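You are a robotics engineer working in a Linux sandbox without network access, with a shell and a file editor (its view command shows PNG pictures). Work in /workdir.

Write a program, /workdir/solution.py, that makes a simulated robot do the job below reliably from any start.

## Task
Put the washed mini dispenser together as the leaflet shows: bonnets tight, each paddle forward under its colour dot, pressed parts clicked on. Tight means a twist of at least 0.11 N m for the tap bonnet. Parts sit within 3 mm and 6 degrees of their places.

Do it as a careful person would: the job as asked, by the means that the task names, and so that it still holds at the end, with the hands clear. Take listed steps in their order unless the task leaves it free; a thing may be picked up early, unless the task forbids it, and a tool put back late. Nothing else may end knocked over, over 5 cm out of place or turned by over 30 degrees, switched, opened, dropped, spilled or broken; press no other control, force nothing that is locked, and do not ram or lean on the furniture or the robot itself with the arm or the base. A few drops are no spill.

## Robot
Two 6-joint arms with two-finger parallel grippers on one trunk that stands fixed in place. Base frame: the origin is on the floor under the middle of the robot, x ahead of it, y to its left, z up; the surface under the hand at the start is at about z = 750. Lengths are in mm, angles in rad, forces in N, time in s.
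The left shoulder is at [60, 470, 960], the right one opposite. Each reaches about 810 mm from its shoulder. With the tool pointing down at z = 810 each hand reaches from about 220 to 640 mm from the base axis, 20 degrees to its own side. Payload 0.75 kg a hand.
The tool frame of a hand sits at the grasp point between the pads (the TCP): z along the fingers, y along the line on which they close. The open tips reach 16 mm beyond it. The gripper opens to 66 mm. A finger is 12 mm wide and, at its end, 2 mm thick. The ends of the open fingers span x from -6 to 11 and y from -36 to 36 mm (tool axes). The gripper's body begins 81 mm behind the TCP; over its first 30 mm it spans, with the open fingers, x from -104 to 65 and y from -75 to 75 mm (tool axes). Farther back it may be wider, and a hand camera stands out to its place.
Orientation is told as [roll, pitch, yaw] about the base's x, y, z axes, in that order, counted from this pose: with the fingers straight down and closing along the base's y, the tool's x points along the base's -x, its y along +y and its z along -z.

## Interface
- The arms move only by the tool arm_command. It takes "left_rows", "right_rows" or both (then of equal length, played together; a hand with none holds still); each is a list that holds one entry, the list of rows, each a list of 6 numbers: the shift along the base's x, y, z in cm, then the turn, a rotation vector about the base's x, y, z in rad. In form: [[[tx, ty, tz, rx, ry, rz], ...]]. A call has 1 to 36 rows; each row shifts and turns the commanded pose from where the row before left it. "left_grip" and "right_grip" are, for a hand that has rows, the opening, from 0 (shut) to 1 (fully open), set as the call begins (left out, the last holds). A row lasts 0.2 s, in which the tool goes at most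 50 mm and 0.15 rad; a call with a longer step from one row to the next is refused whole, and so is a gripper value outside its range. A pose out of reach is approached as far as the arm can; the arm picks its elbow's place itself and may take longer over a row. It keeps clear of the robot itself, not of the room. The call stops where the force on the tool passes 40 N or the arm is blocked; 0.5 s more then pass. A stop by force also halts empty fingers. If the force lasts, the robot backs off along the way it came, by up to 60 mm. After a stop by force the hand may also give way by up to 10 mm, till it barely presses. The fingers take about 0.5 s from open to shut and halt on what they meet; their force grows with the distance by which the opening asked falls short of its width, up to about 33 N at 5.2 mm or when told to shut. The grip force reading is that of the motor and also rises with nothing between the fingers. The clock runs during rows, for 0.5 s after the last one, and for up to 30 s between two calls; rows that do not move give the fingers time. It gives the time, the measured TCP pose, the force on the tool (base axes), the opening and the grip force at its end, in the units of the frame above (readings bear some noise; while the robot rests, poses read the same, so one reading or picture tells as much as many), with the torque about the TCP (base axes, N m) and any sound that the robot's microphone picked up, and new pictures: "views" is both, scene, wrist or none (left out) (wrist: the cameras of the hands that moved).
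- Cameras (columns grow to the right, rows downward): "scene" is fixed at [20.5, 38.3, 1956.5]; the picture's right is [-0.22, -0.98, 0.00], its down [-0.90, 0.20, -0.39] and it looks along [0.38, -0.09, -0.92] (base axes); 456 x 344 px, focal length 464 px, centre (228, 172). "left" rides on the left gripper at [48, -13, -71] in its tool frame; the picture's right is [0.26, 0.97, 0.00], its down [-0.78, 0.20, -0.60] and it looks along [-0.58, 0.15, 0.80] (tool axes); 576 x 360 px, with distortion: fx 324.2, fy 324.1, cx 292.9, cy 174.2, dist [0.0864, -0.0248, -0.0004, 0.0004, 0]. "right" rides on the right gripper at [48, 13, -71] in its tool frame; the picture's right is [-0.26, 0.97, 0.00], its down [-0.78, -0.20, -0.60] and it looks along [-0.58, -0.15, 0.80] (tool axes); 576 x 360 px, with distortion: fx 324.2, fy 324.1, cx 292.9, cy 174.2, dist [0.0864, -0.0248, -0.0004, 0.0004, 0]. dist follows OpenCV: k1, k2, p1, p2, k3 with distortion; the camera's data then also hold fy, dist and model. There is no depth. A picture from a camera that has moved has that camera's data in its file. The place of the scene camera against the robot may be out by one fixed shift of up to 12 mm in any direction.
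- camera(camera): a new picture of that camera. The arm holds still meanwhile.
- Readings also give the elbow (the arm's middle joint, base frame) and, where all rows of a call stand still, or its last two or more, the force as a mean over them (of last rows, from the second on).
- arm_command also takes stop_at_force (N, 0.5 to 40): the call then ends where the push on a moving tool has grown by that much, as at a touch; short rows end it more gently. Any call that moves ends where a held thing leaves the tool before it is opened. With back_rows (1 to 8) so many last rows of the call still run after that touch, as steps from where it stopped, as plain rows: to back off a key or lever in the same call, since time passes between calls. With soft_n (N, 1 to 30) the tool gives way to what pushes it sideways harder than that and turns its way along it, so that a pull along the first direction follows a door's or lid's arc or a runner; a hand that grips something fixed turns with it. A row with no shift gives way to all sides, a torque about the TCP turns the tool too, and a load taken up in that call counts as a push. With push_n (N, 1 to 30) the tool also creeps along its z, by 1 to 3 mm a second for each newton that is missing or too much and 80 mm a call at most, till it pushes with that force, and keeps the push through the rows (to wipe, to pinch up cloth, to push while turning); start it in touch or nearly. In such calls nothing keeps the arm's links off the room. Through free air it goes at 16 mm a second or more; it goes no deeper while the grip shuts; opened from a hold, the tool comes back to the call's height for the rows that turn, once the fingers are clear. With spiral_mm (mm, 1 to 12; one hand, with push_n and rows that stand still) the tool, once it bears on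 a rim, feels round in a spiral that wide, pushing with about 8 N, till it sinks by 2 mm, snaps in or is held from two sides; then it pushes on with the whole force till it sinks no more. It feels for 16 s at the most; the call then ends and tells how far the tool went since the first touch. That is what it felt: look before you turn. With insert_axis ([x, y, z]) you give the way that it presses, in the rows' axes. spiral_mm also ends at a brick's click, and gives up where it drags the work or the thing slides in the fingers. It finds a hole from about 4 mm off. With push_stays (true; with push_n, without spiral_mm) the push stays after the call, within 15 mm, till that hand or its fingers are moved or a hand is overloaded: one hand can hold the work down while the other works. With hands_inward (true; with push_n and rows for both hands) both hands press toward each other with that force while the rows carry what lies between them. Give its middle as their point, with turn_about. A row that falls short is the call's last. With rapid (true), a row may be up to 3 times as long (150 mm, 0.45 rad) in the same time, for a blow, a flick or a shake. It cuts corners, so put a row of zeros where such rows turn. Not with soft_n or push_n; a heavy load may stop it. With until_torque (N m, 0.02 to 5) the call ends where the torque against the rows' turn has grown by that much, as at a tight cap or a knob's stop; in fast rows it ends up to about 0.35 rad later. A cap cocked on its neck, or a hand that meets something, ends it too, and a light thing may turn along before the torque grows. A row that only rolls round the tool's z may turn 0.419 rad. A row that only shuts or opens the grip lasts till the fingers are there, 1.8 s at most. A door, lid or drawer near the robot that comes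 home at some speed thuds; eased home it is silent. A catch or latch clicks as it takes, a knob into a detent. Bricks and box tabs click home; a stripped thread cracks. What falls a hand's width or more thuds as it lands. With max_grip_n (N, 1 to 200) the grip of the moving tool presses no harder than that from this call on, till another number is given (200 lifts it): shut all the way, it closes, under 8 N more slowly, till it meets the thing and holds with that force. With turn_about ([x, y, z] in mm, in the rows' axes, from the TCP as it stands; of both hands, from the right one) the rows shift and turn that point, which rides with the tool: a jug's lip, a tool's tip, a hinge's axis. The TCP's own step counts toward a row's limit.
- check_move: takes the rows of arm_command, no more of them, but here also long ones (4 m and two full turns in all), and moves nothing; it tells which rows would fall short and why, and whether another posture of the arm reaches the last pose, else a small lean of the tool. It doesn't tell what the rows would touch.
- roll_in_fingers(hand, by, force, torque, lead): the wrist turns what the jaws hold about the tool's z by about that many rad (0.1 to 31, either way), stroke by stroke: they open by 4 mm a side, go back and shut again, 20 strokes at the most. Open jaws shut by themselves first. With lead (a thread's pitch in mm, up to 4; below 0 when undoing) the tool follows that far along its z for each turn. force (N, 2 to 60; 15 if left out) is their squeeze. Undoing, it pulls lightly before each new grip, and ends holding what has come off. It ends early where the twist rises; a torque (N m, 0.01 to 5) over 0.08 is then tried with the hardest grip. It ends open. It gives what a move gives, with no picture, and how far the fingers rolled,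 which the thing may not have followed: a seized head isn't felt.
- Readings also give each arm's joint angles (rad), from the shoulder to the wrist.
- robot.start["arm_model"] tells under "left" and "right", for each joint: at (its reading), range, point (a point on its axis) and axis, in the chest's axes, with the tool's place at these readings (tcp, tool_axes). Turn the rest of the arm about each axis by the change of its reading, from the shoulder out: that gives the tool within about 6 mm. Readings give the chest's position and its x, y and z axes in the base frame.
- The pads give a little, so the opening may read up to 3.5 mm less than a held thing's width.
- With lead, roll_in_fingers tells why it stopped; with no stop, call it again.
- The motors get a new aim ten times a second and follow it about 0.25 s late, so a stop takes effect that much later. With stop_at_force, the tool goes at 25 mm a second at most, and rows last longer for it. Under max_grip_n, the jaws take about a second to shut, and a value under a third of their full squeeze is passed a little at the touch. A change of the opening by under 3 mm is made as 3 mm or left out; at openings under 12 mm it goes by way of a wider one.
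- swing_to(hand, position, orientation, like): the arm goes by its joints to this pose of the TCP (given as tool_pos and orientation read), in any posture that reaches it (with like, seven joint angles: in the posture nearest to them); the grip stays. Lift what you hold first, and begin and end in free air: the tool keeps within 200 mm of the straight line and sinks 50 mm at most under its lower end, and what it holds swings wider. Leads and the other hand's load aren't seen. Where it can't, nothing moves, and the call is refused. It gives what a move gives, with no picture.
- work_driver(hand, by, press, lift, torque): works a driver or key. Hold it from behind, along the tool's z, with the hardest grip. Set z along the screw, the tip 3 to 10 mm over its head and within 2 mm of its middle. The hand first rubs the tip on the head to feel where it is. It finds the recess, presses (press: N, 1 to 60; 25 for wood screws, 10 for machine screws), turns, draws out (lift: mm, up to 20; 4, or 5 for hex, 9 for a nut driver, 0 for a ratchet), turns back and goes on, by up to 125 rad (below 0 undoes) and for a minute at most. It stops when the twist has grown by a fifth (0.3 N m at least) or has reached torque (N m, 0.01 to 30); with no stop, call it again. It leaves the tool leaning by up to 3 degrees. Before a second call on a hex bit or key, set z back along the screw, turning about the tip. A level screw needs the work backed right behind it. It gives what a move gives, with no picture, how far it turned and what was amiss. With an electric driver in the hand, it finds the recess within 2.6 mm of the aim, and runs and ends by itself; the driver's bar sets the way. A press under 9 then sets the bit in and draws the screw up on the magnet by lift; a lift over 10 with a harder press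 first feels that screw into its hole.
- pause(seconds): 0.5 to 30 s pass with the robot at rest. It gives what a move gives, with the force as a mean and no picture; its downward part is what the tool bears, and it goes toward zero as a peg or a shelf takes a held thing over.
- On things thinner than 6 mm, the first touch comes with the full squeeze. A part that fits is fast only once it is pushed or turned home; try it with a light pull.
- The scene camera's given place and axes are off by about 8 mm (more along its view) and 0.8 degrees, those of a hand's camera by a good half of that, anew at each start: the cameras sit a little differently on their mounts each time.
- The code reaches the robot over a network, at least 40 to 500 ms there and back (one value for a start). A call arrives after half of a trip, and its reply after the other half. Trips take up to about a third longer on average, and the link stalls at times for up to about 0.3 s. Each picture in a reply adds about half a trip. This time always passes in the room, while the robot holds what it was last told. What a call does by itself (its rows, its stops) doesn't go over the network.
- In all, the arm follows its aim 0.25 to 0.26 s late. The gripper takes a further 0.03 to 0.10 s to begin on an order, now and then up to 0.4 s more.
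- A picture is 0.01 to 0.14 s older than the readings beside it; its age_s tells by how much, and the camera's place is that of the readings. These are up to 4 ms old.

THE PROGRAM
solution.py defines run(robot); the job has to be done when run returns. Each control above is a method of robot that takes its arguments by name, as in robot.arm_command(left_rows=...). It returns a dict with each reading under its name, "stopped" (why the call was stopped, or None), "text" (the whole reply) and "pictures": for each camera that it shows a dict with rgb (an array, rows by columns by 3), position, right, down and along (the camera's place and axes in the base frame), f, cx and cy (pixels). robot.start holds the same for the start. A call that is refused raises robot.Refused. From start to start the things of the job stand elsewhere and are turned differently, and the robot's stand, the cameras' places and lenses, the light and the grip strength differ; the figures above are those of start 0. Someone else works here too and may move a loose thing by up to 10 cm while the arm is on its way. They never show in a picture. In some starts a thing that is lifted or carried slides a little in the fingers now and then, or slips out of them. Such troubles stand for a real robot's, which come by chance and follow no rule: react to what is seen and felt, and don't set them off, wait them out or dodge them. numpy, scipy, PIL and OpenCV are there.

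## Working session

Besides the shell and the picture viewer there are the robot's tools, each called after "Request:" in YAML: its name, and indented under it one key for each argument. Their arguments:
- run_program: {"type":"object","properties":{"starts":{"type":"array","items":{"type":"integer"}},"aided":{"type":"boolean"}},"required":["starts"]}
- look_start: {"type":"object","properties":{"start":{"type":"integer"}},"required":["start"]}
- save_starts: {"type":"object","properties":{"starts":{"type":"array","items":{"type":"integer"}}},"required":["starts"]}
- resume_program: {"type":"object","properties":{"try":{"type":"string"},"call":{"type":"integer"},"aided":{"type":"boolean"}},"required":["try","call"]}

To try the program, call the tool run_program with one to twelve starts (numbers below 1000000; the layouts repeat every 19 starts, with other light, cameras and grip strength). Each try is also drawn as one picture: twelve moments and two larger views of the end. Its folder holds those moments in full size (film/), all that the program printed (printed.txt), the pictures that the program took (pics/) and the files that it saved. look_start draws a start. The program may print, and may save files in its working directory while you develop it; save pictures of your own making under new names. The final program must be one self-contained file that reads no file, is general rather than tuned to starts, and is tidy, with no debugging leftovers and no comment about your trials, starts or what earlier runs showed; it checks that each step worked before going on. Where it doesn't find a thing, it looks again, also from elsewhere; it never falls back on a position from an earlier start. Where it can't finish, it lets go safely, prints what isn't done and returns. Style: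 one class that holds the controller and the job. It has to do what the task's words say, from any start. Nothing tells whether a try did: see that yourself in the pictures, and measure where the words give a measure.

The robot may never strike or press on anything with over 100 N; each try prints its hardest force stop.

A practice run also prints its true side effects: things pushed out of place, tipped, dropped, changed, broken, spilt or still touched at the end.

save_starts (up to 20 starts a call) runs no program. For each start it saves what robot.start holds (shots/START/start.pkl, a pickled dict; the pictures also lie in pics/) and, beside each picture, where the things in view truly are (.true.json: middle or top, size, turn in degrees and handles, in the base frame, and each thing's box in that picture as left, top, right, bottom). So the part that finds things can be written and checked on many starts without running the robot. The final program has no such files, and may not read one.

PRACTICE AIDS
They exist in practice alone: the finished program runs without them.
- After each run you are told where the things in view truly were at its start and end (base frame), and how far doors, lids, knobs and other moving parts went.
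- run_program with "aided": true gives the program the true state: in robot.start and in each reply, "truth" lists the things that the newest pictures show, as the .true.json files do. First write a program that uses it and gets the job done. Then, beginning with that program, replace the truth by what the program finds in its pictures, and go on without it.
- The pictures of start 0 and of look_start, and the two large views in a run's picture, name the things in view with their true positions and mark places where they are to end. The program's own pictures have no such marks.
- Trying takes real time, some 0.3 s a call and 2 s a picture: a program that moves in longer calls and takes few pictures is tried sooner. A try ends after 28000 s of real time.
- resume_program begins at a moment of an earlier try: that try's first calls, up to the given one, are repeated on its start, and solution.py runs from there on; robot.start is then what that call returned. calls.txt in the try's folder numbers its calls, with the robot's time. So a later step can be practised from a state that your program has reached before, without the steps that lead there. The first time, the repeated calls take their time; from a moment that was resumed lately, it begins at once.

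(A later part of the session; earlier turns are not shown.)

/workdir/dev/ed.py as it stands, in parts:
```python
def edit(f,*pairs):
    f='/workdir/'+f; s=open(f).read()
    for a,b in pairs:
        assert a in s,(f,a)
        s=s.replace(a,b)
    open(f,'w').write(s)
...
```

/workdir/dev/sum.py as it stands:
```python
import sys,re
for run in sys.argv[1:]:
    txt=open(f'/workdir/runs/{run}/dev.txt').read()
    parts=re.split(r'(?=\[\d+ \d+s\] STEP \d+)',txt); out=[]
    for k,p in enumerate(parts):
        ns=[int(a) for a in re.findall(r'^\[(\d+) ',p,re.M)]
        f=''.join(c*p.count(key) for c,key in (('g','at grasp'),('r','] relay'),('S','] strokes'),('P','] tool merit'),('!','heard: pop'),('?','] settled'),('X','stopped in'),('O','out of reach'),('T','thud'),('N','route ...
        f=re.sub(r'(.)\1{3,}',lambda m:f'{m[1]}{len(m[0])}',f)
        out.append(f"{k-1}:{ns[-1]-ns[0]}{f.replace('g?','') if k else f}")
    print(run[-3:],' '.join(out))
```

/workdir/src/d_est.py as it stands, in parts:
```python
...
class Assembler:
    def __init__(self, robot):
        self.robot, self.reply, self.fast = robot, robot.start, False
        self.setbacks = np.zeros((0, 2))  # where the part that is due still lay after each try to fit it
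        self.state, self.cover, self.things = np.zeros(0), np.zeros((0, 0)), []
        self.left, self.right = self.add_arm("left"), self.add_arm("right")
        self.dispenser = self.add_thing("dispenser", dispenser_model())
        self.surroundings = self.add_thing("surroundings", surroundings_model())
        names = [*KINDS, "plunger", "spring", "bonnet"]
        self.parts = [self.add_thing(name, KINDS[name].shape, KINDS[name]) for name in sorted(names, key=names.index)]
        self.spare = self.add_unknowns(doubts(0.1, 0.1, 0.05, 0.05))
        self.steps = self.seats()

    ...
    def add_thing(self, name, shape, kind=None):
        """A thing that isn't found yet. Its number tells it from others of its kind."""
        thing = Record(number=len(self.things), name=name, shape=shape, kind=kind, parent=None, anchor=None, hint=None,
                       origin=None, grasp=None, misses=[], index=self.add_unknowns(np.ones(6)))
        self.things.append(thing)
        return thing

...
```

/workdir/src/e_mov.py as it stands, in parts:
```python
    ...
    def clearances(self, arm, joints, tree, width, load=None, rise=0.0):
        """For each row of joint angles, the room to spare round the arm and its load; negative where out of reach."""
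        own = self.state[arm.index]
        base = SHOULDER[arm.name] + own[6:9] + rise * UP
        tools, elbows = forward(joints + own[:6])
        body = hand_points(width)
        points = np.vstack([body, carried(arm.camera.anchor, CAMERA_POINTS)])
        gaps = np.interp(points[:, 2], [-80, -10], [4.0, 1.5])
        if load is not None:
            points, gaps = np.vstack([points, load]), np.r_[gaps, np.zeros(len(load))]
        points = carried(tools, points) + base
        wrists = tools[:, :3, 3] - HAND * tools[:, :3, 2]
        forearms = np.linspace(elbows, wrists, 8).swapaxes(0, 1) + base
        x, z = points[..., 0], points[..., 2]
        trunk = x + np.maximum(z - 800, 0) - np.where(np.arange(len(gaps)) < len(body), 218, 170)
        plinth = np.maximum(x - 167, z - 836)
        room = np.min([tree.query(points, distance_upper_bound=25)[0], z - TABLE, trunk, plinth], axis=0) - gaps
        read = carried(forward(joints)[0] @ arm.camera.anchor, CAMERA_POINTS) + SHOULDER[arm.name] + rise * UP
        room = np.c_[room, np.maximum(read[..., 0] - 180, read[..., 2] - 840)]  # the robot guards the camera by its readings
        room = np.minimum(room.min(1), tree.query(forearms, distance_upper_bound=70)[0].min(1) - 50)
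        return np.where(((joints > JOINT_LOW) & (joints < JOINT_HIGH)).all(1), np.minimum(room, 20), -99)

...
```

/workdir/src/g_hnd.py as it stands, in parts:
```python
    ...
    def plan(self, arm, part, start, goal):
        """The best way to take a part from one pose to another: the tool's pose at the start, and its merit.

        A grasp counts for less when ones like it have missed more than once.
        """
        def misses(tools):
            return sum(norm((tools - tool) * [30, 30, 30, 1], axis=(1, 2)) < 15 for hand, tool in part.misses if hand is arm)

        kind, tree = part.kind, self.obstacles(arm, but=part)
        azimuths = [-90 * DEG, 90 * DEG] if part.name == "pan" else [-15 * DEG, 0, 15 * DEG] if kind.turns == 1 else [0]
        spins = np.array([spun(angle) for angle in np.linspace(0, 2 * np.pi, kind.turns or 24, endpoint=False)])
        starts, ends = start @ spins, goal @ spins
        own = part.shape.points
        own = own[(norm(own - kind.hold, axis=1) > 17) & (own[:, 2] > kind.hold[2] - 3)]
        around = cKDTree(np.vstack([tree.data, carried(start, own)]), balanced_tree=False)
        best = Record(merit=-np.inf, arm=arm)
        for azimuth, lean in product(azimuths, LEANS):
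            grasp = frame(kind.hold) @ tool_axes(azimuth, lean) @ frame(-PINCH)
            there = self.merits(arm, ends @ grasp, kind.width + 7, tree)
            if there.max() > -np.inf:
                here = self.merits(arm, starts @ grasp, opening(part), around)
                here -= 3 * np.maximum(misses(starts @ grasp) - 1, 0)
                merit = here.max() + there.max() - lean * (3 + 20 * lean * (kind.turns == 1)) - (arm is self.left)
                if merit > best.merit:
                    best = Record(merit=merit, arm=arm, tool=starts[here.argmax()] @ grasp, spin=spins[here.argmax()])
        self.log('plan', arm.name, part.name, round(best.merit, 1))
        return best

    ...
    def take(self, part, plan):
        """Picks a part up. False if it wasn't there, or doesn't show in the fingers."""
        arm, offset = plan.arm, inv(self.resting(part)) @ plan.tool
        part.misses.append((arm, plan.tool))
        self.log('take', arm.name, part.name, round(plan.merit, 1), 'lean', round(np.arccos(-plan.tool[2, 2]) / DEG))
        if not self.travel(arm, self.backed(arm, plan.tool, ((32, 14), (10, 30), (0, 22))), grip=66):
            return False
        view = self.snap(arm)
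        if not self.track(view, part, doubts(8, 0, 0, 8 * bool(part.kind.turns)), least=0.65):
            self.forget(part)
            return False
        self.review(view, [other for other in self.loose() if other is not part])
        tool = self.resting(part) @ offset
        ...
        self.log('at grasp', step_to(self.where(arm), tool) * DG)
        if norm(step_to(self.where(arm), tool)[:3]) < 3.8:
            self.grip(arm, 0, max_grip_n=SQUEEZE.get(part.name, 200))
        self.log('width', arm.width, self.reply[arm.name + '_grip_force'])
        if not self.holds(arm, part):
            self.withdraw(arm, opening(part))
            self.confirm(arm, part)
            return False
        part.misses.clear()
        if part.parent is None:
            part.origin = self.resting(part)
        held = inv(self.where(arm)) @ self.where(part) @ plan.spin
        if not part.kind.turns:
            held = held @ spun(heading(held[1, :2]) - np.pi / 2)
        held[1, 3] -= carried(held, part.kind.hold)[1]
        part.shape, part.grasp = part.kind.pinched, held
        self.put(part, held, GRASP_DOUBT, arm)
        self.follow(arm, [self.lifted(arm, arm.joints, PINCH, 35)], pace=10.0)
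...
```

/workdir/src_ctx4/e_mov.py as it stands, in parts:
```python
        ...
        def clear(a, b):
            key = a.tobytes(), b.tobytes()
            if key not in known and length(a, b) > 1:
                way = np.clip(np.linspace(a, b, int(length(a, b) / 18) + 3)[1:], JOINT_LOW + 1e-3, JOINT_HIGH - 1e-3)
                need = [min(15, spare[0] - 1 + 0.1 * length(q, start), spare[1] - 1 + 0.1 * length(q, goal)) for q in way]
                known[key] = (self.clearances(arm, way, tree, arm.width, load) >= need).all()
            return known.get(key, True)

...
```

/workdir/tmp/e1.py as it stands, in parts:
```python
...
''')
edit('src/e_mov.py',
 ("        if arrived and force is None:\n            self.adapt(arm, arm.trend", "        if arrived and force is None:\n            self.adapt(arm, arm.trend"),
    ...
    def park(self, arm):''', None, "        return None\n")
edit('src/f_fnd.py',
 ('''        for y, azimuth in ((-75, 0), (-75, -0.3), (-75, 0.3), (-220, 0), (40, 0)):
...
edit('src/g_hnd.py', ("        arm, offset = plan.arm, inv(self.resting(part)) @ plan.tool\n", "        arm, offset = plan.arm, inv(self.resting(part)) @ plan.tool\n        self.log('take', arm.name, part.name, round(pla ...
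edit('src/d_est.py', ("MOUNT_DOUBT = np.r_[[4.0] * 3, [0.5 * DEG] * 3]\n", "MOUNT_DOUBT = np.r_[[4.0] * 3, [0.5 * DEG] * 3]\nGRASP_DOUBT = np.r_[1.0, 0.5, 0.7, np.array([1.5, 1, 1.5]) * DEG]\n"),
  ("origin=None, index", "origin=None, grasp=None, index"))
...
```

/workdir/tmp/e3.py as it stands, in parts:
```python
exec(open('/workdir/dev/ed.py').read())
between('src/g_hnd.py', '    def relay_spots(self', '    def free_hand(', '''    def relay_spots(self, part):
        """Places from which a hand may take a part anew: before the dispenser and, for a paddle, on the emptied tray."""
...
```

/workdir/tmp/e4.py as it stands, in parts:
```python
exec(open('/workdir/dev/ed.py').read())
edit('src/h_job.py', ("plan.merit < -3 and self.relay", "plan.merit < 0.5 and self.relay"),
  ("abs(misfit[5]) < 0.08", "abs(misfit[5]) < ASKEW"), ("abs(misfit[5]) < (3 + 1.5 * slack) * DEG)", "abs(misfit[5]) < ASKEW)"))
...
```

```bash
cd /workdir && cat > /tmp/e6.py <<'EOF'
exec(open('/workdir/dev/ed.py').read())
edit('src/g_hnd.py',
('A grasp counts for less when ones like it have missed more than once.','A grasp counts for less when ones like it have been tried in vain more than once.'),
('def misses(tools):','def tries(tools):'),('in part.misses if','in self.grasps if'),('misses(starts @ grasp)','tries(starts @ grasp)'),
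('        part.misses.append((arm, plan.tool))\n','        self.grasps.append((arm, plan.tool))\n'),('        part.misses.clear()\n',''))
edit('src/d_est.py',(' misses=[],',''),
('''        self.setbacks = np.zeros((0, 2))  # where the part that is due still lay after each try to fit it
''','''        self.grasps, self.setbacks = [], np.zeros((0, 2))  # of the part that is due: how it was taken, where it was left
'''))
edit('src/h_job.py',('''        self.setbacks = np.zeros((0, 2))
''','''        self.grasps, self.setbacks = [], np.zeros((0, 2))
'''))
EOF
python3 /tmp/e6.py; time SEED=1 dev/dall.sh 16 13 14 17 18 320; python3 dev/fin.py tmp/f.py; python3 dev/lint.py tmp/f.py
```

```text
16 B-33 |0: l6/0° r5/25° |1: l6/0° r4/21° |2: l3/0° r4/31° |3: l4/0° r4/31° |4: r6/0° |5: r5/0° r2/28° |6: r5/15° |7: r8/0° |8: r5/15° |9: r7/0° |10: r5/15° Sr11 |11: r6/0° Sr11 |12: r-1/0° r-1/0° r2/8° r3/15° |13: r5/0° total 573 5318 89.095280
13 B-54 |0: l6/21° r5/21° |1: r2/28° |2: l4/15° r5/25° |3: l5/15° r4/28° |4: r6/0° |5: r7/0° r2/28° |6: r7/0° |7: r8/0° |8: r6/8° |9: r8/0° |10: r6/8° Sr11 |11: r8/0° Sr11 |12: r6/0° |13: r7/0° total 507 4702 50.412296
14 B14 |0: l5/21° r-2/31° |1: l6/8° r-1/31° |2: l5/8° r3/38° |3: l6/8° r2/45° |4: r6/0° |5: r7/0° r3/28° |6: r5/21° |7: r7/8° |8: r5/21° |9: r7/0° |10: r5/21° Sr10 |11: r7/0° Sr11 |12: r8/0° r1/15° |13: r6/0° total 541 5043 55.653758
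17 B5 |0: l7/0° r0/25° |1: l-2/31° |2: l2/38° |3: l5/0° r3/38° |4: r6/0° |5: r7/0° r2/28° |6: r5/25° |7: r7/8° |8: r4/25° |9: r7/0° |10: r4/25° Sl11 |11: r6/0° Sr11 |12: r1/8° l3/0° |13: r4/0° total 510 4959 58.552534
18 B5 |0: l7/0° r-1/25° |1: l6/0° r0/28° |2: l6/0° r3/38° |3: l7/0° r3/38° |4: r6/0° |5: r7/0° r3/28° |6: r4/25° |7: r7/0° |8: r5/25° |9: r6/0° |10: r4/25° Sr10 |11: r6/0° Sr11 |12: r5/0° l2/15° |13: r5/0° total 545 5242 66.269033
320 B-30 |0: l6/0° r4/25° |1: l6/0° r4/25° |2: l1/38° |3: l5/0° r4/31° |4: r6/0° |5: r4/8° r2/28° |6: r5/15° |7: r8/0° |8: r5/15° |9: r6/0° |10: r5/15° Sr10 |11: r7/0° Sr11 |12: r-2/8° l2/8° |13: r5/0° total 534 5119 70.490286
1755 lines; longest 126
unused def __init__
real	3m40.863s
user	6m31.057s
sys	0m1.679s
```

```bash
cd /workdir && awk 'length>124 {print FILENAME": "FNR": "$0}' tmp/f.py
```

```text
tmp/f.py: 879:         room = np.c_[room, np.maximum(read[..., 0] - 180, read[..., 2] - 840)]  # the robot guards the camera by its readings
tmp/f.py: 1042:         """Which of these places the part that is due has been left at too often; what shows there is likely no such part."""
tmp/f.py: 1214:             return sum(norm((tools - tool) * [30, 30, 30, 1], axis=(1, 2)) < 15 for hand, tool in self.grasps if hand is arm)
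tmp/f.py: 1483:         """Takes the held bonnet past a rim at that height. Where it catches, it lifts and aims anew: a push would cock it."""
```

```bash
cd /workdir && cat > /tmp/e7.py <<'EOF'
exec(open('/workdir/dev/ed.py').read())
edit('src/e_mov.py',
('''        room = np.c_[room, np.maximum(read[..., 0] - 180, read[..., 2] - 840)]  # the robot guards the camera by its readings
''','''        room = np.c_[room, np.maximum(read[..., 0] - 180, read[..., 2] - 840)]
'''),
('''        """For each row of joint angles, the room to spare round the arm and its load; negative where out of reach."""
''','''        """For each row of joint angles, the room to spare round the arm and its load; negative where out of reach.

        The robot keeps the hand's camera off its own body by where it reads it to be.
        """
'''))
edit('src/f_fnd.py',('"""Which of these places the part that is due has been left at too often; what shows there is likely no such part."""',
'"""At which of these places the part that is due was left too often; what shows there is likely no such part."""'))
edit('src/g_hnd.py',('''            return sum(norm((tools - tool) * [30, 30, 30, 1], axis=(1, 2)) < 15 for hand, tool in self.grasps if hand is arm)
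''','''            weights = [30, 30, 30, 1]
            return sum(norm((tools - tool) * weights, axis=(1, 2)) < 15 for hand, tool in self.grasps if hand is arm)
'''))
edit('src/h_job.py',('"""Takes the held bonnet past a rim at that height. Where it catches, it lifts and aims anew: a push would cock it."""',
'"""Takes the held bonnet past a rim at that height. If it catches, it lifts and aims anew: a push would cock it."""'))
EOF
python3 /tmp/e7.py; python3 dev/fin.py tmp/f.py; dev/mk.sh x10
```

```text
1759 lines; longest 124
```

Request:
run_program:
  starts: [315,318,320,321,313,308]
  aided: true

```text
start 315: the program ran to its end; ended at 1615 s after 561 calls; force stops 0; side effects: none; picture: runs/044_start315/film.png
truly, at the start (base frame, mm): mini dispenser middle [451.0, -90.0, 870.0], turned -90.0 degrees; bottle collar middle [348.0, 163.0, 778.0], turned -90.0 degrees; tap spring middle [305.0, -310.0, 763.0], turned -92.0 degrees; tap plunger middle [369.0, -262.0, 780.0], turned -92.0 degrees; tap spring middle [367.0, -312.0, 763.0], turned -92.0 degrees; drip pan middle [523.0, -379.0, 766.0], turned -92.0 degrees; drip grille middle [437.0, -377.0, 769.0], turned -92.0 degrees; tank baffle middle [526.0, 277.0, 771.0], turned 0.0 degrees; bottle spike middle [342.0, 298.0, 773.0], turned -90.0 degrees; air filter middle [452.0, 289.0, 764.0], turned -90.0 degrees; tap bonnet middle [303.0, -366.0, 767.0], turned -92.0 degrees; red paddle middle [334.0, -425.0, 764.0], turned -92.0 degrees; tap bonnet middle [365.0, -368.0, 767.0], turned -92.0 degrees; blue paddle middle [332.0, -485.0, 764.0], turned -92.0 degrees; parts tray middle [403.0, 209.0, 756.0], turned -90.0 degrees; parts tray middle [415.0, -376.0, 756.0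], turned -92.0 degrees
truly, at the end (base frame, mm): mini dispenser middle [448.0, -93.0, 870.0], turned -88.0 degrees; bottle collar middle [489.0, -91.0, 964.0], turned -48.0 degrees; tap plunger middle [359.0, -145.0, 926.0], turned -83.0 degrees; tap spring middle [356.0, -49.0, 923.0], turned 48.0 degrees; tap plunger middle [357.0, -48.0, 926.0], turned -53.0 degrees; tap spring middle [360.0, -144.0, 923.0], turned -70.0 degrees; drip pan middle [359.0, -97.0, 770.0], turned -88.0 degrees; drip grille middle [358.0, -98.0, 783.0], turned -88.0 degrees; bottle spike middle [489.0, -91.0, 968.0], turned -108.0 degrees; air filter middle [551.0, -166.0, 990.0], turned -134.0 degrees; tap bonnet middle [359.0, -144.0, 923.0], turned 66.0 degrees; red paddle middle [337.0, -49.0, 946.0], turned -87.0 degrees; tap bonnet middle [356.0, -48.0, 923.0], turned 156.0 degrees; blue paddle middle [340.0, -145.0, 946.0], turned -87.0 degrees; parts tray middle [415.0, -376.0, 756.0], turned -92.0 degrees; parts tray middle [403.0, 209.0, 756.0], turned -90.0 degrees
truly, parts that move: red hot water paddle turns from 0 (shut) to 20 (open) degrees: -0 at the start, -0 to -0 on the way, -0 at the end; blue cold water paddle turns from 0 (shut) to 20 (open) degrees: -0 at the start, -0 to -0 on the way, -0 at the end
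left []
calls 561 pics 128 real 3356

start 318: the program ran to its end; ended at 1712 s after 638 calls; force stops 0; side effects: none; picture: runs/044_start318/film.png
truly, at the start (base frame, mm): mini dispenser middle [550.0, -90.0, 870.0], turned -90.0 degrees; bottle collar middle [450.0, 160.0, 778.0], turned -90.0 degrees; tap plunger middle [410.0, -256.0, 780.0], turned -93.0 degrees; tap spring middle [408.0, -306.0, 763.0], turned -93.0 degrees; tap plunger middle [472.0, -259.0, 780.0], turned -93.0 degrees; tap spring middle [470.0, -300.0, 763.0], turned -55.0 degrees; drip pan middle [624.0, -379.0, 766.0], turned -93.0 degrees; drip grille middle [538.0, -374.0, 769.0], turned -93.0 degrees; tank baffle middle [590.0, 150.0, 771.0], turned -90.0 degrees; air filter middle [555.0, 285.0, 764.0], turned -90.0 degrees; tap bonnet middle [405.0, -362.0, 767.0], turned -93.0 degrees; red paddle middle [434.0, -421.0, 764.0], turned -93.0 degrees; tap bonnet middle [467.0, -365.0, 767.0], turned -93.0 degrees; blue paddle middle [431.0, -481.0, 764.0], turned -93.0 degrees; parts tray middle [516.0, -373.0, 756.0], turned -93.0 degrees; parts tray middle [505.0, 205.0, 756.0], turned -90.0 degrees
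truly, at the end (base frame, mm): mini dispenser middle [549.0, -94.0, 870.0], turned -88.0 degrees; bottle collar middle [591.0, -92.0, 964.0], turned -58.0 degrees; tap plunger middle [461.0, -146.0, 926.0], turned -81.0 degrees; tap spring middle [457.0, -51.0, 923.0], turned -3.0 degrees; tap plunger middle [457.0, -50.0, 926.0], turned -23.0 degrees; tap spring middle [462.0, -147.0, 923.0], turned -43.0 degrees; drip pan middle [461.0, -99.0, 770.0], turned -88.0 degrees; drip grille middle [461.0, -99.0, 783.0], turned -87.0 degrees; bottle spike middle [591.0, -92.0, 968.0], turned -134.0 degrees; air filter middle [653.0, -166.0, 990.0], turned -80.0 degrees; tap bonnet middle [461.0, -146.0, 923.0], turned -81.0 degrees; red paddle middle [437.0, -51.0, 946.0], turned -86.0 degrees; tap bonnet middle [457.0, -50.0, 923.0], turned -4.0 degrees; blue paddle middle [441.0, -147.0, 946.0], turned -86.0 degrees; parts tray middle [516.0, -373.0, 756.0], turned -93.0 degrees
truly, parts that move: blue cold water paddle turns from 0 (shut) to 20 (open) degrees: -0 at the start, -0 to -0 on the way, -0 at the end; red hot water paddle turns from 0 (shut) to 20 (open) degrees: -0 at the start, -0 to -0 on the way, -0 at the end
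left []
calls 638 pics 138 real 3451

start 320: the program ran to its end; ended at 1824 s after 590 calls; force stops 0; side effects: none; picture: runs/044_start320/film.png
truly, at the start (base frame, mm): mini dispenser middle [450.0, -40.0, 870.0], turned -90.0 degrees; bottle collar middle [365.0, 201.0, 778.0], turned -79.0 degrees; tap plunger middle [301.0, -212.0, 780.0], turned -91.0 degrees; tap plunger middle [363.0, -213.0, 780.0], turned -91.0 degrees; tap spring middle [362.0, -263.0, 763.0], turned -91.0 degrees; drip pan middle [518.0, -329.0, 766.0], turned -91.0 degrees; drip grille middle [432.0, -327.0, 769.0], turned -91.0 degrees; tank baffle middle [504.0, 218.0, 771.0], turned -79.0 degrees; bottle spike middle [334.0, 332.0, 773.0], turned -79.0 degrees; air filter middle [394.0, 315.0, 764.0], turned -3.0 degrees; tap bonnet middle [299.0, -318.0, 767.0], turned -91.0 degrees; red paddle middle [329.0, -376.0, 764.0], turned -91.0 degrees; tap bonnet middle [361.0, -319.0, 767.0], turned -91.0 degrees; blue paddle middle [328.0, -436.0, 764.0], turned -91.0 degrees; parts tray middle [410.0, 255.0, 756.0], turned -79.0 degrees; parts tray middle [410.0, -326.0, 756.0], turned -91.0 degrees
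truly, at the end (base frame, mm): mini dispenser middle [450.0, -42.0, 870.0], turned -89.0 degrees; bottle collar middle [492.0, -41.0, 964.0], turned -83.0 degrees; tap plunger middle [358.0, 5.0, 926.0], turned 6.0 degrees; tap spring middle [359.0, -90.0, 923.0], turned -166.0 degrees; drip pan middle [361.0, -42.0, 770.0], turned -89.0 degrees; drip grille middle [360.0, -42.0, 783.0], turned -89.0 degrees; bottle spike middle [492.0, -41.0, 968.0], turned 156.0 degrees; air filter middle [551.0, -116.0, 990.0], turned -61.0 degrees; tap bonnet middle [359.0, 5.0, 923.0], turned 43.0 degrees; red paddle middle [339.0, 5.0, 946.0], turned -89.0 degrees; tap bonnet middle [360.0, -91.0, 923.0], turned -106.0 degrees; blue paddle middle [340.0, -91.0, 946.0], turned -89.0 degrees; parts tray middle [410.0, -326.0, 756.0], turned -91.0 degrees; parts tray middle [410.0, 255.0, 756.0], turned -79.0 degrees
truly, parts that move: blue cold water paddle turns from 0 (shut) to 20 (open) degrees: -0 at the start, -0 to -0 on the way, -0 at the end
left []
calls 590 pics 132 real 3793

start 321: the program ran to its end; ended at 1781 s after 584 calls; force stops 0; side effects: none; picture: runs/044_start321/film.png
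truly, at the start (base frame, mm): mini dispenser middle [466.0, 0.0, 870.0], turned -89.0 degrees; bottle collar middle [354.0, 257.0, 778.0], turned -83.0 degrees; tap plunger middle [302.0, -156.0, 780.0], turned -92.0 degrees; tap plunger middle [364.0, -159.0, 780.0], turned -92.0 degrees; drip pan middle [518.0, -277.0, 766.0], turned -92.0 degrees; drip grille middle [432.0, -273.0, 769.0], turned -92.0 degrees; tank baffle middle [494.0, 263.0, 771.0], turned -83.0 degrees; bottle spike middle [333.0, 390.0, 773.0], turned -83.0 degrees; air filter middle [382.0, 383.0, 764.0], turned -136.0 degrees; tap bonnet middle [298.0, -262.0, 767.0], turned -92.0 degrees; red paddle middle [328.0, -321.0, 764.0], turned -92.0 degrees; tap bonnet middle [360.0, -265.0, 767.0], turned -92.0 degrees; blue paddle middle [326.0, -381.0, 764.0], turned -92.0 degrees; parts tray middle [410.0, -273.0, 756.0], turned -92.0 degrees; leaflet middle [735.0, -302.0, 883.0], turned -92.0 degrees; dispenser plug middle [670.0, -625.0, 930.0], turned 180.0 degrees
truly, at the end (base frame, mm): mini dispenser middle [462.0, -1.0, 870.0], turned -89.0 degrees; bottle collar middle [504.0, 1.0, 964.0], turned 154.0 degrees; drip pan middle [373.0, -4.0, 770.0], turned -89.0 degrees; drip grille middle [373.0, -5.0, 783.0], turned -89.0 degrees; bottle spike middle [504.0, 1.0, 968.0], turned -1.0 degrees; air filter middle [565.0, -75.0, 990.0], turned -127.0 degrees; tap bonnet middle [373.0, -51.0, 923.0], turned -57.0 degrees; red paddle middle [351.0, 44.0, 946.0], turned -87.0 degrees; tap bonnet middle [371.0, 45.0, 923.0], turned 180.0 degrees; blue paddle middle [353.0, -52.0, 946.0], turned -88.0 degrees; parts tray middle [403.0, 308.0, 756.0], turned -83.0 degrees; parts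 tray middle [410.0, -273.0, 756.0], turned -92.0 degrees; dispenser plug middle [670.0, -625.0, 930.0], turned 180.0 degrees
truly, parts that move: blue cold water paddle turns from 0 (shut) to 20 (open) degrees: -0 at the start, -0 to -0 on the way, -0 at the end
left []
calls 584 pics 133 real 3870

start 313: the program ran to its end; ended at 2043 s after 762 calls; force stops 0; side effects: none; picture: runs/044_start313/film.png
truly, at the start (base frame, mm): mini dispenser middle [464.0, -97.0, 870.0], turned -91.0 degrees; bottle collar middle [349.0, 159.0, 778.0], turned -89.0 degrees; tap plunger middle [301.0, -265.0, 780.0], turned -88.0 degrees; tap plunger middle [363.0, -262.0, 780.0], turned -88.0 degrees; tap spring middle [365.0, -312.0, 763.0], turned -88.0 degrees; drip pan middle [525.0, -368.0, 766.0], turned -88.0 degrees; drip grille middle [439.0, -371.0, 769.0], turned -88.0 degrees; tank baffle middle [535.0, 309.0, 771.0], turned -58.0 degrees; bottle spike middle [342.0, 294.0, 773.0], turned -89.0 degrees; air filter middle [444.0, 279.0, 764.0], turned -177.0 degrees; tap bonnet middle [305.0, -371.0, 767.0], turned -88.0 degrees; red paddle middle [339.0, -427.0, 764.0], turned -88.0 degrees; tap bonnet middle [367.0, -368.0, 767.0], turned -88.0 degrees; blue paddle middle [342.0, -487.0, 764.0], turned -88.0 degrees; parts tray middle [404.0, 205.0, 756.0], turned -89.0 degrees; parts tray middle [417.0, -372.0, 756.0], turned -88.0 degrees
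truly, at the end (base frame, mm): mini dispenser middle [458.0, -92.0, 870.0], turned -93.0 degrees; bottle collar middle [500.0, -94.0, 964.0], turned -67.0 degrees; drip pan middle [369.0, -89.0, 770.0], turned -93.0 degrees; drip grille middle [370.0, -90.0, 783.0], turned 87.0 degrees; bottle spike middle [500.0, -94.0, 968.0], turned -96.0 degrees; air filter middle [555.0, -174.0, 990.0], turned -165.0 degrees; tap bonnet middle [365.0, -136.0, 923.0], turned 51.0 degrees; red paddle middle [351.0, -39.0, 946.0], turned -93.0 degrees; tap bonnet middle [370.0, -40.0, 923.0], turned 65.0 degrees; blue paddle middle [346.0, -135.0, 946.0], turned -92.0 degrees; parts tray middle [417.0, -372.0, 756.0], turned -88.0 degrees; parts tray middle [404.0, 205.0, 756.0], turned -89.0 degrees
truly, parts that move: red hot water paddle turns from 0 (shut) to 20 (open) degrees: -0 at the start, -0 to -0 on the way, -0 at the end; blue cold water paddle turns from 0 (shut) to 20 (open) degrees: -0 at the start, -0 to -0 on the way, -0 at the end
left []
calls 762 pics 159 real 4396

start 308: the program ran to its end; ended at 1812 s after 666 calls; force stops 0; side effects: none; picture: runs/044_start308/film.png
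truly, at the start (base frame, mm): mini dispenser middle [554.0, -144.0, 870.0], turned -89.0 degrees; bottle collar middle [451.0, 107.0, 778.0], turned -91.0 degrees; tap plunger middle [399.0, -314.0, 780.0], turned -88.0 degrees; tap spring middle [400.0, -364.0, 763.0], turned -88.0 degrees; tap plunger middle [461.0, -311.0, 780.0], turned -88.0 degrees; tap spring middle [462.0, -361.0, 763.0], turned -88.0 degrees; drip pan middle [622.0, -418.0, 766.0], turned -88.0 degrees; drip grille middle [536.0, -421.0, 769.0], turned -88.0 degrees; tank baffle middle [591.0, 96.0, 771.0], turned -91.0 degrees; bottle spike middle [447.0, 243.0, 773.0], turned -91.0 degrees; air filter middle [542.0, 219.0, 764.0], turned 162.0 degrees; tap bonnet middle [402.0, -420.0, 767.0], turned -88.0 degrees; red paddle middle [437.0, -476.0, 764.0], turned -88.0 degrees; tap bonnet middle [464.0, -417.0, 767.0], turned -88.0 degrees; blue paddle middle [439.0, -536.0, 764.0], turned -88.0 degrees; parts tray middle [515.0, -422.0, 756.0], turned -88.0 degrees
truly, at the end (base frame, mm): mini dispenser middle [551.0, -148.0, 870.0], turned -87.0 degrees; bottle collar middle [591.0, -145.0, 964.0], turned -102.0 degrees; tap plunger middle [463.0, -201.0, 926.0], turned -84.0 degrees; tap spring middle [459.0, -105.0, 923.0], turned 165.0 degrees; tap plunger middle [458.0, -105.0, 926.0], turned -60.0 degrees; tap spring middle [463.0, -201.0, 923.0], turned -72.0 degrees; drip pan middle [462.0, -154.0, 770.0], turned -87.0 degrees; drip grille middle [460.0, -154.0, 783.0], turned 93.0 degrees; bottle spike middle [591.0, -145.0, 968.0], turned 2.0 degrees; air filter middle [655.0, -219.0, 990.0], turned -176.0 degrees; tap bonnet middle [462.0, -201.0, 923.0], turned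 -75.0 degrees; red paddle middle [438.0, -106.0, 946.0], turned -87.0 degrees; tap bonnet middle [458.0, -105.0, 923.0], turned 29.0 degrees; blue paddle middle [443.0, -202.0, 946.0], turned -87.0 degrees; parts tray middle [515.0, -422.0, 756.0], turned -88.0 degrees
truly, parts that move: blue cold water paddle turns from 0 (shut) to 20 (open) degrees: -0 at the start, -0 to -0 on the way, -0 at the end; red hot water paddle turns from 0 (shut) to 20 (open) degrees: -0 at the start, -0 to -0 on the way, -0 at the end
left []
calls 666 pics 142 real 3792
```

```bash
cd /workdir && python3 dev/sum.py $(ls runs | grep ^044) && grep -h "over rim\|lower" runs/044_*/dev.txt | grep -A3 "over rim" | sed 's/F \[[^]]*\]//; s/lag \[[^]]*\]//; s/Tz [^ ]*//; s/  */ /g' | cut -c1-150 | head -90
```

```text
308 -1:33 0:43ggrP? 1:37ggr? 2:42ggr? 3:40ggr? 4:26gP? 5:102g4rPP?? 6:21 7:20 8:23 9:27 10:88gS? 11:96gS? 12:30 13:38gP?
313 -1:35 0:49ggrP? 1:37ggr? 2:46ggr? 3:45ggr? 4:31gP? 5:209g7r?8 6:23 7:22 8:22 9:23 10:85gS? 11:81gS? 12:24 13:30
315 -1:31 0:50ggrP? 1:37ggr? 2:39ggr? 3:40ggr? 4:26gP? 5:41ggr? 6:20 7:20 8:23 9:23 10:78gS? 11:78gS? 12:27 13:28
318 -1:33 0:49ggrP? 1:38ggr? 2:40ggr? 3:40ggr? 4:33gP? 5:73gggrP?? 6:25 7:21 8:22 9:27 10:77gS? 11:83gS? 12:45ggr? 13:32
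320 -1:33 0:46ggrP? 1:37ggr? 2:22 3:41ggr? 4:29gP? 5:66gggr? 6:23 7:25 8:22 9:22 10:72gS? 11:83gS? 12:38ggr? 13:31
321 -1:33 0:32gP? 1:22 2:22 3:41ggr? 4:29gP? 5:66gggr? 6:22 7:23 8:23 9:22 10:75gS? 11:100ggS? 12:42ggr? 13:32
[429 1867s] over rim 21.0 0 w 31.4 q3 1.02 part [-0.16 0.51 24.13 -0.79 0.29 -0.17] <[462.0, -97.0, 946.0] yaw 26.0 tilt 1 z [933.0, 960.0]> 
[430 1872s] lower 7.125161087342008 0 0 w 31.4 q3 1.03 part [-0.71 0.1 18.84 -0.58 0.48 -0.16] <[462.0, -97.0, 941.0] yaw 26.0 tilt 1 z [928.0, 954.0]
[434 1890s] over rim 10.0 0 w 31.4 q3 1.04 part [ 0.23 0.57 12.33 -0.74 0.48 -0.08] <[462.0, -97.0, 934.0] yaw 27.0 tilt 1 z [921.0, 947.0]> 
[435 1896s] lower 6.331621464723071 0 0 w 31.4 q3 1.04 part [-0.08 0.32 6.68 -0.23 0.94 -0.14] <[463.0, -98.0, 929.0] yaw 26.0 tilt 0 z [916.0, 942.0]
[526 2708s] over rim 21.0 0 w 31.4 q3 1.25 part [ 0.1 -0.86 22.21 -0.46 -0.22 0.01] <[461.0, -196.0, 945.0] yaw -62.0 tilt 1 z [932.0, 958.0]> 
[527 2713s] lower 5.20736092045945 0 0 w 31.4 q3 1.25 part [ 0.29 -0.71 16.2 -0.12 0.01 0.01] <[462.0, -195.0, 939.0] yaw -62.0 tilt 0 z [926.0, 952.0
[532 2731s] over rim 10.0 0 w 31.4 q3 1.25 part [-0.16 -0.9 12.59 0.27 0.28 0.13] <[461.0, -196.0, 934.0] yaw -62.0 tilt 0 z [921.0, 948.0]> 
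[533 2737s] lower 6.587587053346169 0 0 w 31.4 q3 1.25 part [ 0.16 -0.13 6.77 0.66 0.41 0.11] <[461.0, -195.0, 929.0] yaw -62.0 tilt 0 z [916.0, 942.0
[618 3539s] lower 8 0 0 w 16.8 q3 0.86 part [ 0.51 -0.9 7.08 -0. -0.11 0.23] <[439.0, -106.0, 952.0] yaw -87.0 tilt 0 z [942.0, 963.0]> 
[619 3547s] lower 8 0.0 0 w 16.8 q3 0.86 part [ 0.53 -0.3 2.13 0.46 0.14 0.35] <[439.0, -106.0, 949.0] yaw -87.0 tilt 2 z [937.0, 960.0]> 
--
[558 2591s] over rim 21.0 0 w 32.2 q3 1.17 part [ 0.24 -0.02 25.27 -0.56 -0.65 -0.07] <[373.0, -42.0, 948.0] yaw 80.0 tilt 1 z [935.0, 962.0]> 
[559 2596s] lower 8.26630474643855 0 0 w 32.2 q3 1.17 part [-0.66 0.47 17.46 -0.2 -0.08 0.04] <[373.0, -42.0, 940.0] yaw 80.0 tilt 0 z [927.0, 953.0]>
[560 2600s] over rim 10.0 0 w 32.2 q3 1.17 part [ 0.25 -0.59 12.3 -0.16 0.57 -0.03] <[373.0, -42.0, 935.0] yaw 80.0 tilt 1 z [921.0, 948.0]> 
[561 2607s] lower 6.295255096037749 0 0 w 32.2 q3 1.17 part [ 0.05 1.01 8.55 -0.17 0.57 0.09] <[373.0, -41.0, 930.0] yaw 80.0 tilt 2 z [917.0, 944.0]>
[562 2613s] lower 2.5535182992676937 1.2 0 w 32.2 q3 1.17 part [-0.49 0.96 7.51 0.02 0.65 0.07] <[373.0, -41.0, 929.0] yaw 80.0 tilt 0 z [916.0, 942.0
[642 3417s] over rim 21.0 0 w 31.4 q3 1.71 part [-0.27 0.37 24.2 -0.62 -0.51 -0.05] <[366.0, -136.0, 946.0] yaw 64.0 tilt 1 z [933.0, 959.0]> 
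[643 3422s] lower 7.204684802151519 0 0 w 31.4 q3 1.71 part [-0.57 -0. 17.84 -0.1 0.11 -0.05] <[365.0, -136.0, 940.0] yaw 64.0 tilt 0 z [927.0, 953.0]
[645 3431s] over rim 10.0 0 w 31.4 q3 1.72 part [-0.04 0.4 12.07 -0.04 0.5 0. ] <[366.0, -136.0, 934.0] yaw 65.0 tilt 0 z [921.0, 947.0]> 
[646 3440s] lower 6.068473552567411 0 0 w 31.4 q3 1.72 part [-1.05 0.59 7.09 0.38 0.98 0.06] <[366.0, -136.0, 929.0] yaw 65.0 tilt 0 z [916.0, 942.0]>
[725 4224s] lower 8 0 0 w 16.9 q3 0.92 part [-0.4 1.4 11.38 -0.52 -0.02 0.32] <[351.0, -38.0, 957.0] yaw -93.0 tilt 1 z [946.0, 967.0]> 
[726 4235s] lower 8 0.0 0 w 16.9 q3 0.92 part [-0.35 0.22 2.18 -0.04 1.05 0.31] <[351.0, -38.0, 948.0] yaw -93.0 tilt 1 z [937.0, 958.0]> 
--
[366 1581s] over rim 21.0 0 w 32.2 q3 1.20 part [-0.01 -0.17 24.6 -0.61 -0.84 -0.08] <[360.0, -42.0, 946.0] yaw 168.0 tilt 1 z [933.0, 960.0]> 
[367 1587s] lower 7.5997953825940385 0 0 w 32.2 q3 1.20 part [-0.21 -0.45 18.38 -0.22 -0.28 -0.08] <[360.0, -43.0, 940.0] yaw 168.0 tilt 0 z [927.0, 9
[370 1598s] over rim 10.0 0 w 32.2 q3 1.20 part [-0.23 -0.5 11.21 0.17 0.27 -0.1 ] <[360.0, -43.0, 933.0] yaw 168.0 tilt 0 z [920.0, 946.0]> 
[371 1606s] lower 5.207859943745461 0 0 w 32.2 q3 1.20 part [-0.48 0.06 6.61 0.36 0.55 -0.04] <[360.0, -42.0, 929.0] yaw 168.0 tilt 0 z [916.0, 942.0]
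[441 2416s] over rim 21.0 0 w 31.5 q3 1.74 part [ 0.52 0.26 25.45 -0.8 -1.11 0.13] <[360.0, -141.0, 948.0] yaw 64.0 tilt 1 z [934.0, 961.0]> 
[442 2422s] lower 8.450546365173523 0 0 w 31.5 q3 1.74 part [-0.14 -0.53 15.47 0.03 -0.03 0.04] <[360.0, -142.0, 937.0] yaw 65.0 tilt 0 z [924.0, 950.
[443 2426s] over rim 10.0 0 w 31.5 q3 1.74 part [ 0.34 -0.14 11.61 0.13 0.24 0.12] <[360.0, -141.0, 934.0] yaw 65.0 tilt 0 z [921.0, 947.0]> 
[444 2434s] lower 5.609562170185427 0 0 w 31.5 q3 1.74 part [-0.28 -0.75 6.57 0.65 0.76 0.13] <[359.0, -142.0, 929.0] yaw 66.0 tilt 0 z [916.0, 942.0]
[525 3193s] lower 8 0 0 w 17.1 q3 0.99 part [-0.27 -0.21 12.45 -0.04 0. 0.46] <[337.0, -49.0, 958.0] yaw -87.0 tilt 1 z [947.0, 968.0]> 
[526 3198s] lower 8 0.0 0 w 17.1 q3 0.99 part [-1.33 -0.89 3.62 0.74 0.87 0.74] <[336.0, -50.0, 949.0] yaw -87.0 tilt 1 z [939.0, 960.0]> 
--
[415 1659s] over rim 21.0 0 w 32.2 q3 1.12 part [-0.24 -0.14 23.83 -0.31 -0.47 0.1 ] <[459.0, -44.0, 948.0] yaw 8.0 tilt 1 z [934.0, 961.0]> 
[416 1663s] lower 6.827852966804016 0 0 w 32.2 q3 1.11 part [ 0.4 0.6 17.39 -0.03 -0.19 0.05] <[459.0, -43.0, 940.0] yaw 8.0 tilt 1 z [927.0, 953.0]> 
[417 1667s] over rim 10.0 0 w 32.2 q3 1.11 part [ 0.12 0.31 11.06 0.4 0.28 0.05] <[459.0, -43.0, 934.0] yaw 8.0 tilt 0 z [921.0, 947.0]> 
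[418 1673s] lower 5.056866924533097 0 0 w 32.2 q3 1.11 part [-0.44 -0.29 5.74 0.82 0.74 0.04] <[459.0, -43.0, 929.0] yaw 8.0 tilt 0 z [916.0, 942.0]> 
[494 2371s] over rim 21.0 0 w 31.4 q3 1.02 part [-0.04 0.13 25.04 -1.21 -0.9 0.02] <[459.0, -140.0, 948.0] yaw -68.0 tilt 1 z [935.0, 962.0]> 
[495 2375s] lower 8.035262672922386 0 0 w 31.4 q3 1.02 part [-0.44 -0.2 18.79 -0.68 -0.48 0.02] <[458.0, -140.0, 941.0] yaw -68.0 tilt 1 z [928.0, 955
[496 2378s] over rim 10.0 0 w 31.4 q3 1.02 part [ 0.05 0.18 13.66 -0.41 -0.27 0.02] <[459.0, -139.0, 936.0] yaw -68.0 tilt 0 z [923.0, 949.0]> 
[497 2385s] lower 7.663616530719764 0 0 w 31.4 q3 1.02 part [-0.28 -0.1 7.41 0.07 0.12 0.03] <[459.0, -139.0, 931.0] yaw -68.0 tilt 0 z [917.0, 944.0]
[598 3259s] lower 8 0 0 w 17.0 q3 0.83 part [ 1.33 -0.91 15.02 -0.39 0.53 1.1 ] <[440.0, -52.0, 961.0] yaw -87.0 tilt 1 z [950.0, 971.0]> 
[599 3265s] lower 8 0.0 0 w 17.0 q3 0.83 part [ 1.37 -0.9 7.27 0.12 1.08 1.1 ] <[440.0, -51.0, 954.0] yaw -87.0 tilt 1 z [943.0, 965.0]> 
--
[380 1858s] over rim 21.0 0 w 32.2 q3 1.11 part [ 0.28 -0.16 23.75 -0.05 -0.18 0.09] <[360.0, 8.0, 946.0] yaw 57.0 tilt 0 z [933.0, 959.0]> 
[381 1863s] lower 6.746084692517115 0 0 w 32.2 q3 1.11 part [-0.48 -0.55 16.09 0.43 0.4 0.08] <[360.0, 8.0, 939.0] yaw 57.0 tilt 0 z [926.0, 952.0]> 
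[382 1867s] over rim 10.0 0 w 32.2 q3 1.11 part [ 0.23 0.59 13.63 0.37 0.3 0.08] <[360.0, 8.0, 936.0] yaw 57.0 tilt 0 z [923.0, 949.0]> 
[383 1875s] lower 7.62638911598151 0 0 w 32.2 q3 1.11 part [-0.01 -0.61 7.07 0.72 1.09 0.09] <[360.0, 8.0, 929.0] yaw 57.0 tilt 0 z [916.0, 942.0]> 
[453 2636s] over rim 21.0 0 w 32.2 q3 1.27 part [ 0.53 -0.21 23.8 -0.52 -0.83 0.02] <[360.0, -89.0, 947.0] yaw -92.0 tilt 1 z [934.0, 960.0]> 
[454 2643s] lower 6.795458629296036 0 0 w 32.2 q3 1.27 part [ 0.4 -0.42 16.84 -0.07 -0.24 0.03] <[360.0, -89.0, 940.0] yaw -92.0 tilt 0 z [927.0, 953.
[459 2669s] over rim 10.0 0 w 32.2 q3 1.27 part [ 0.32 -0.63 12. 0.2 0.13 0.04] <[360.0, -89.0, 935.0] yaw -92.0 tilt 0 z [922.0, 948.0]> 
[460 2678s] lower 6.002480248663346 0 0 w 32.2 q3 1.27 part [0.62 0.46 8.17 0.36 0.16 0.14] <[360.0, -88.0, 931.0] yaw -92.0 tilt 3 z [917.0, 945.0]> 
[461 2683s] lower 2.172447151565507 1.2 0 w 32.2 q3 1.27 part [0.33 0.05 6.33 0.67 0.57 0.14] <[360.0, -88.0, 929.0] yaw -92.0 tilt 0 z [916.0, 942.0]
[551 3571s] lower 8 0 0 w 16.9 q3 0.78 part [ 0.15 1.04 10.78 0.46 -0.38 0.07] <[340.0, 6.0, 957.0] yaw -89.0 tilt 1 z [947.0, 967.0]> 
--
[350 1692s] over rim 21.0 0 w 31.1 q3 1.05 part [ 0.31 -0.05 22.15 -0.71 0.5 -0.12] <[375.0, 48.0, 945.0] yaw -167.0 tilt 1 z [931.0, 958.0]> 
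[351 1697s] lower 5.1506433580357225 0 0 w 31.1 q3 1.05 part [-0.28 0.04 14.92 -0.3 0.85 -0.13] <[375.0, 48.0, 937.0] yaw -167.0 tilt 1 z [924.0, 950.
[352 1701s] over rim 10.0 0 w 31.1 q3 1.05 part [-0.05 0.32 10.9 -0.19 1.05 -0.13] <[375.0, 49.0, 934.0] yaw -167.0 tilt 1 z [921.0, 947.0]> 
[353 1709s] lower 4.900055491487706 0 0 w 31.1 q3 1.05 part [-0.65 0.06 5.91 0.39 1.37 0.04] <[375.0, 48.0, 929.0] yaw -167.0 tilt 0 z [916.0, 942.0]>
[444 2585s] over rim 21.0 0 w 31.1 q3 0.94 part [-0.58 0.1 23.3 -0.04 -0.39 0.09] <[373.0, -47.0, 946.0] yaw -43.0 tilt 1 z [932.0, 959.0]> 
[445 2592s] lower 6.29763335338248 0 0 w 31.1 q3 0.93 part [-1.25 -0.02 14.74 0.67 0.36 0.1 ] <[372.0, -47.0, 937.0] yaw -43.0 tilt 1 z [924.0, 950.0]
[449 2613s] over rim 10.0 0 w 31.1 q3 0.93 part [-0.64 0.1 11.18 0.75 0.66 0.11] <[373.0, -47.0, 933.0] yaw -43.0 tilt 1 z [919.0, 946.0]> 
[450 2622s] lower 5.180077312107414 0 0 w 31.1 q3 0.93 part [-0.25 0.25 6.74 0.91 0.97 0.12] <[373.0, -47.0, 929.0] yaw -44.0 tilt 0 z [916.0, 942.0]>
[544 3656s] lower 8 0 0 w 16.8 q3 0.77 part [-1.19 0.51 12.19 0.18 -0.19 -0.07] <[350.0, 44.0, 960.0] yaw -87.0 tilt 3 z [948.0, 971.0]> 
[545 3664s] lower 8 0.0 0 w 16.8 q3 0.77 part [-0.4 -0.6 2.66 0.56 -0.7 -0.08] <[351.0, 43.0, 951.0] yaw -87.0 tilt 3 z [939.0, 962.0]> 
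```

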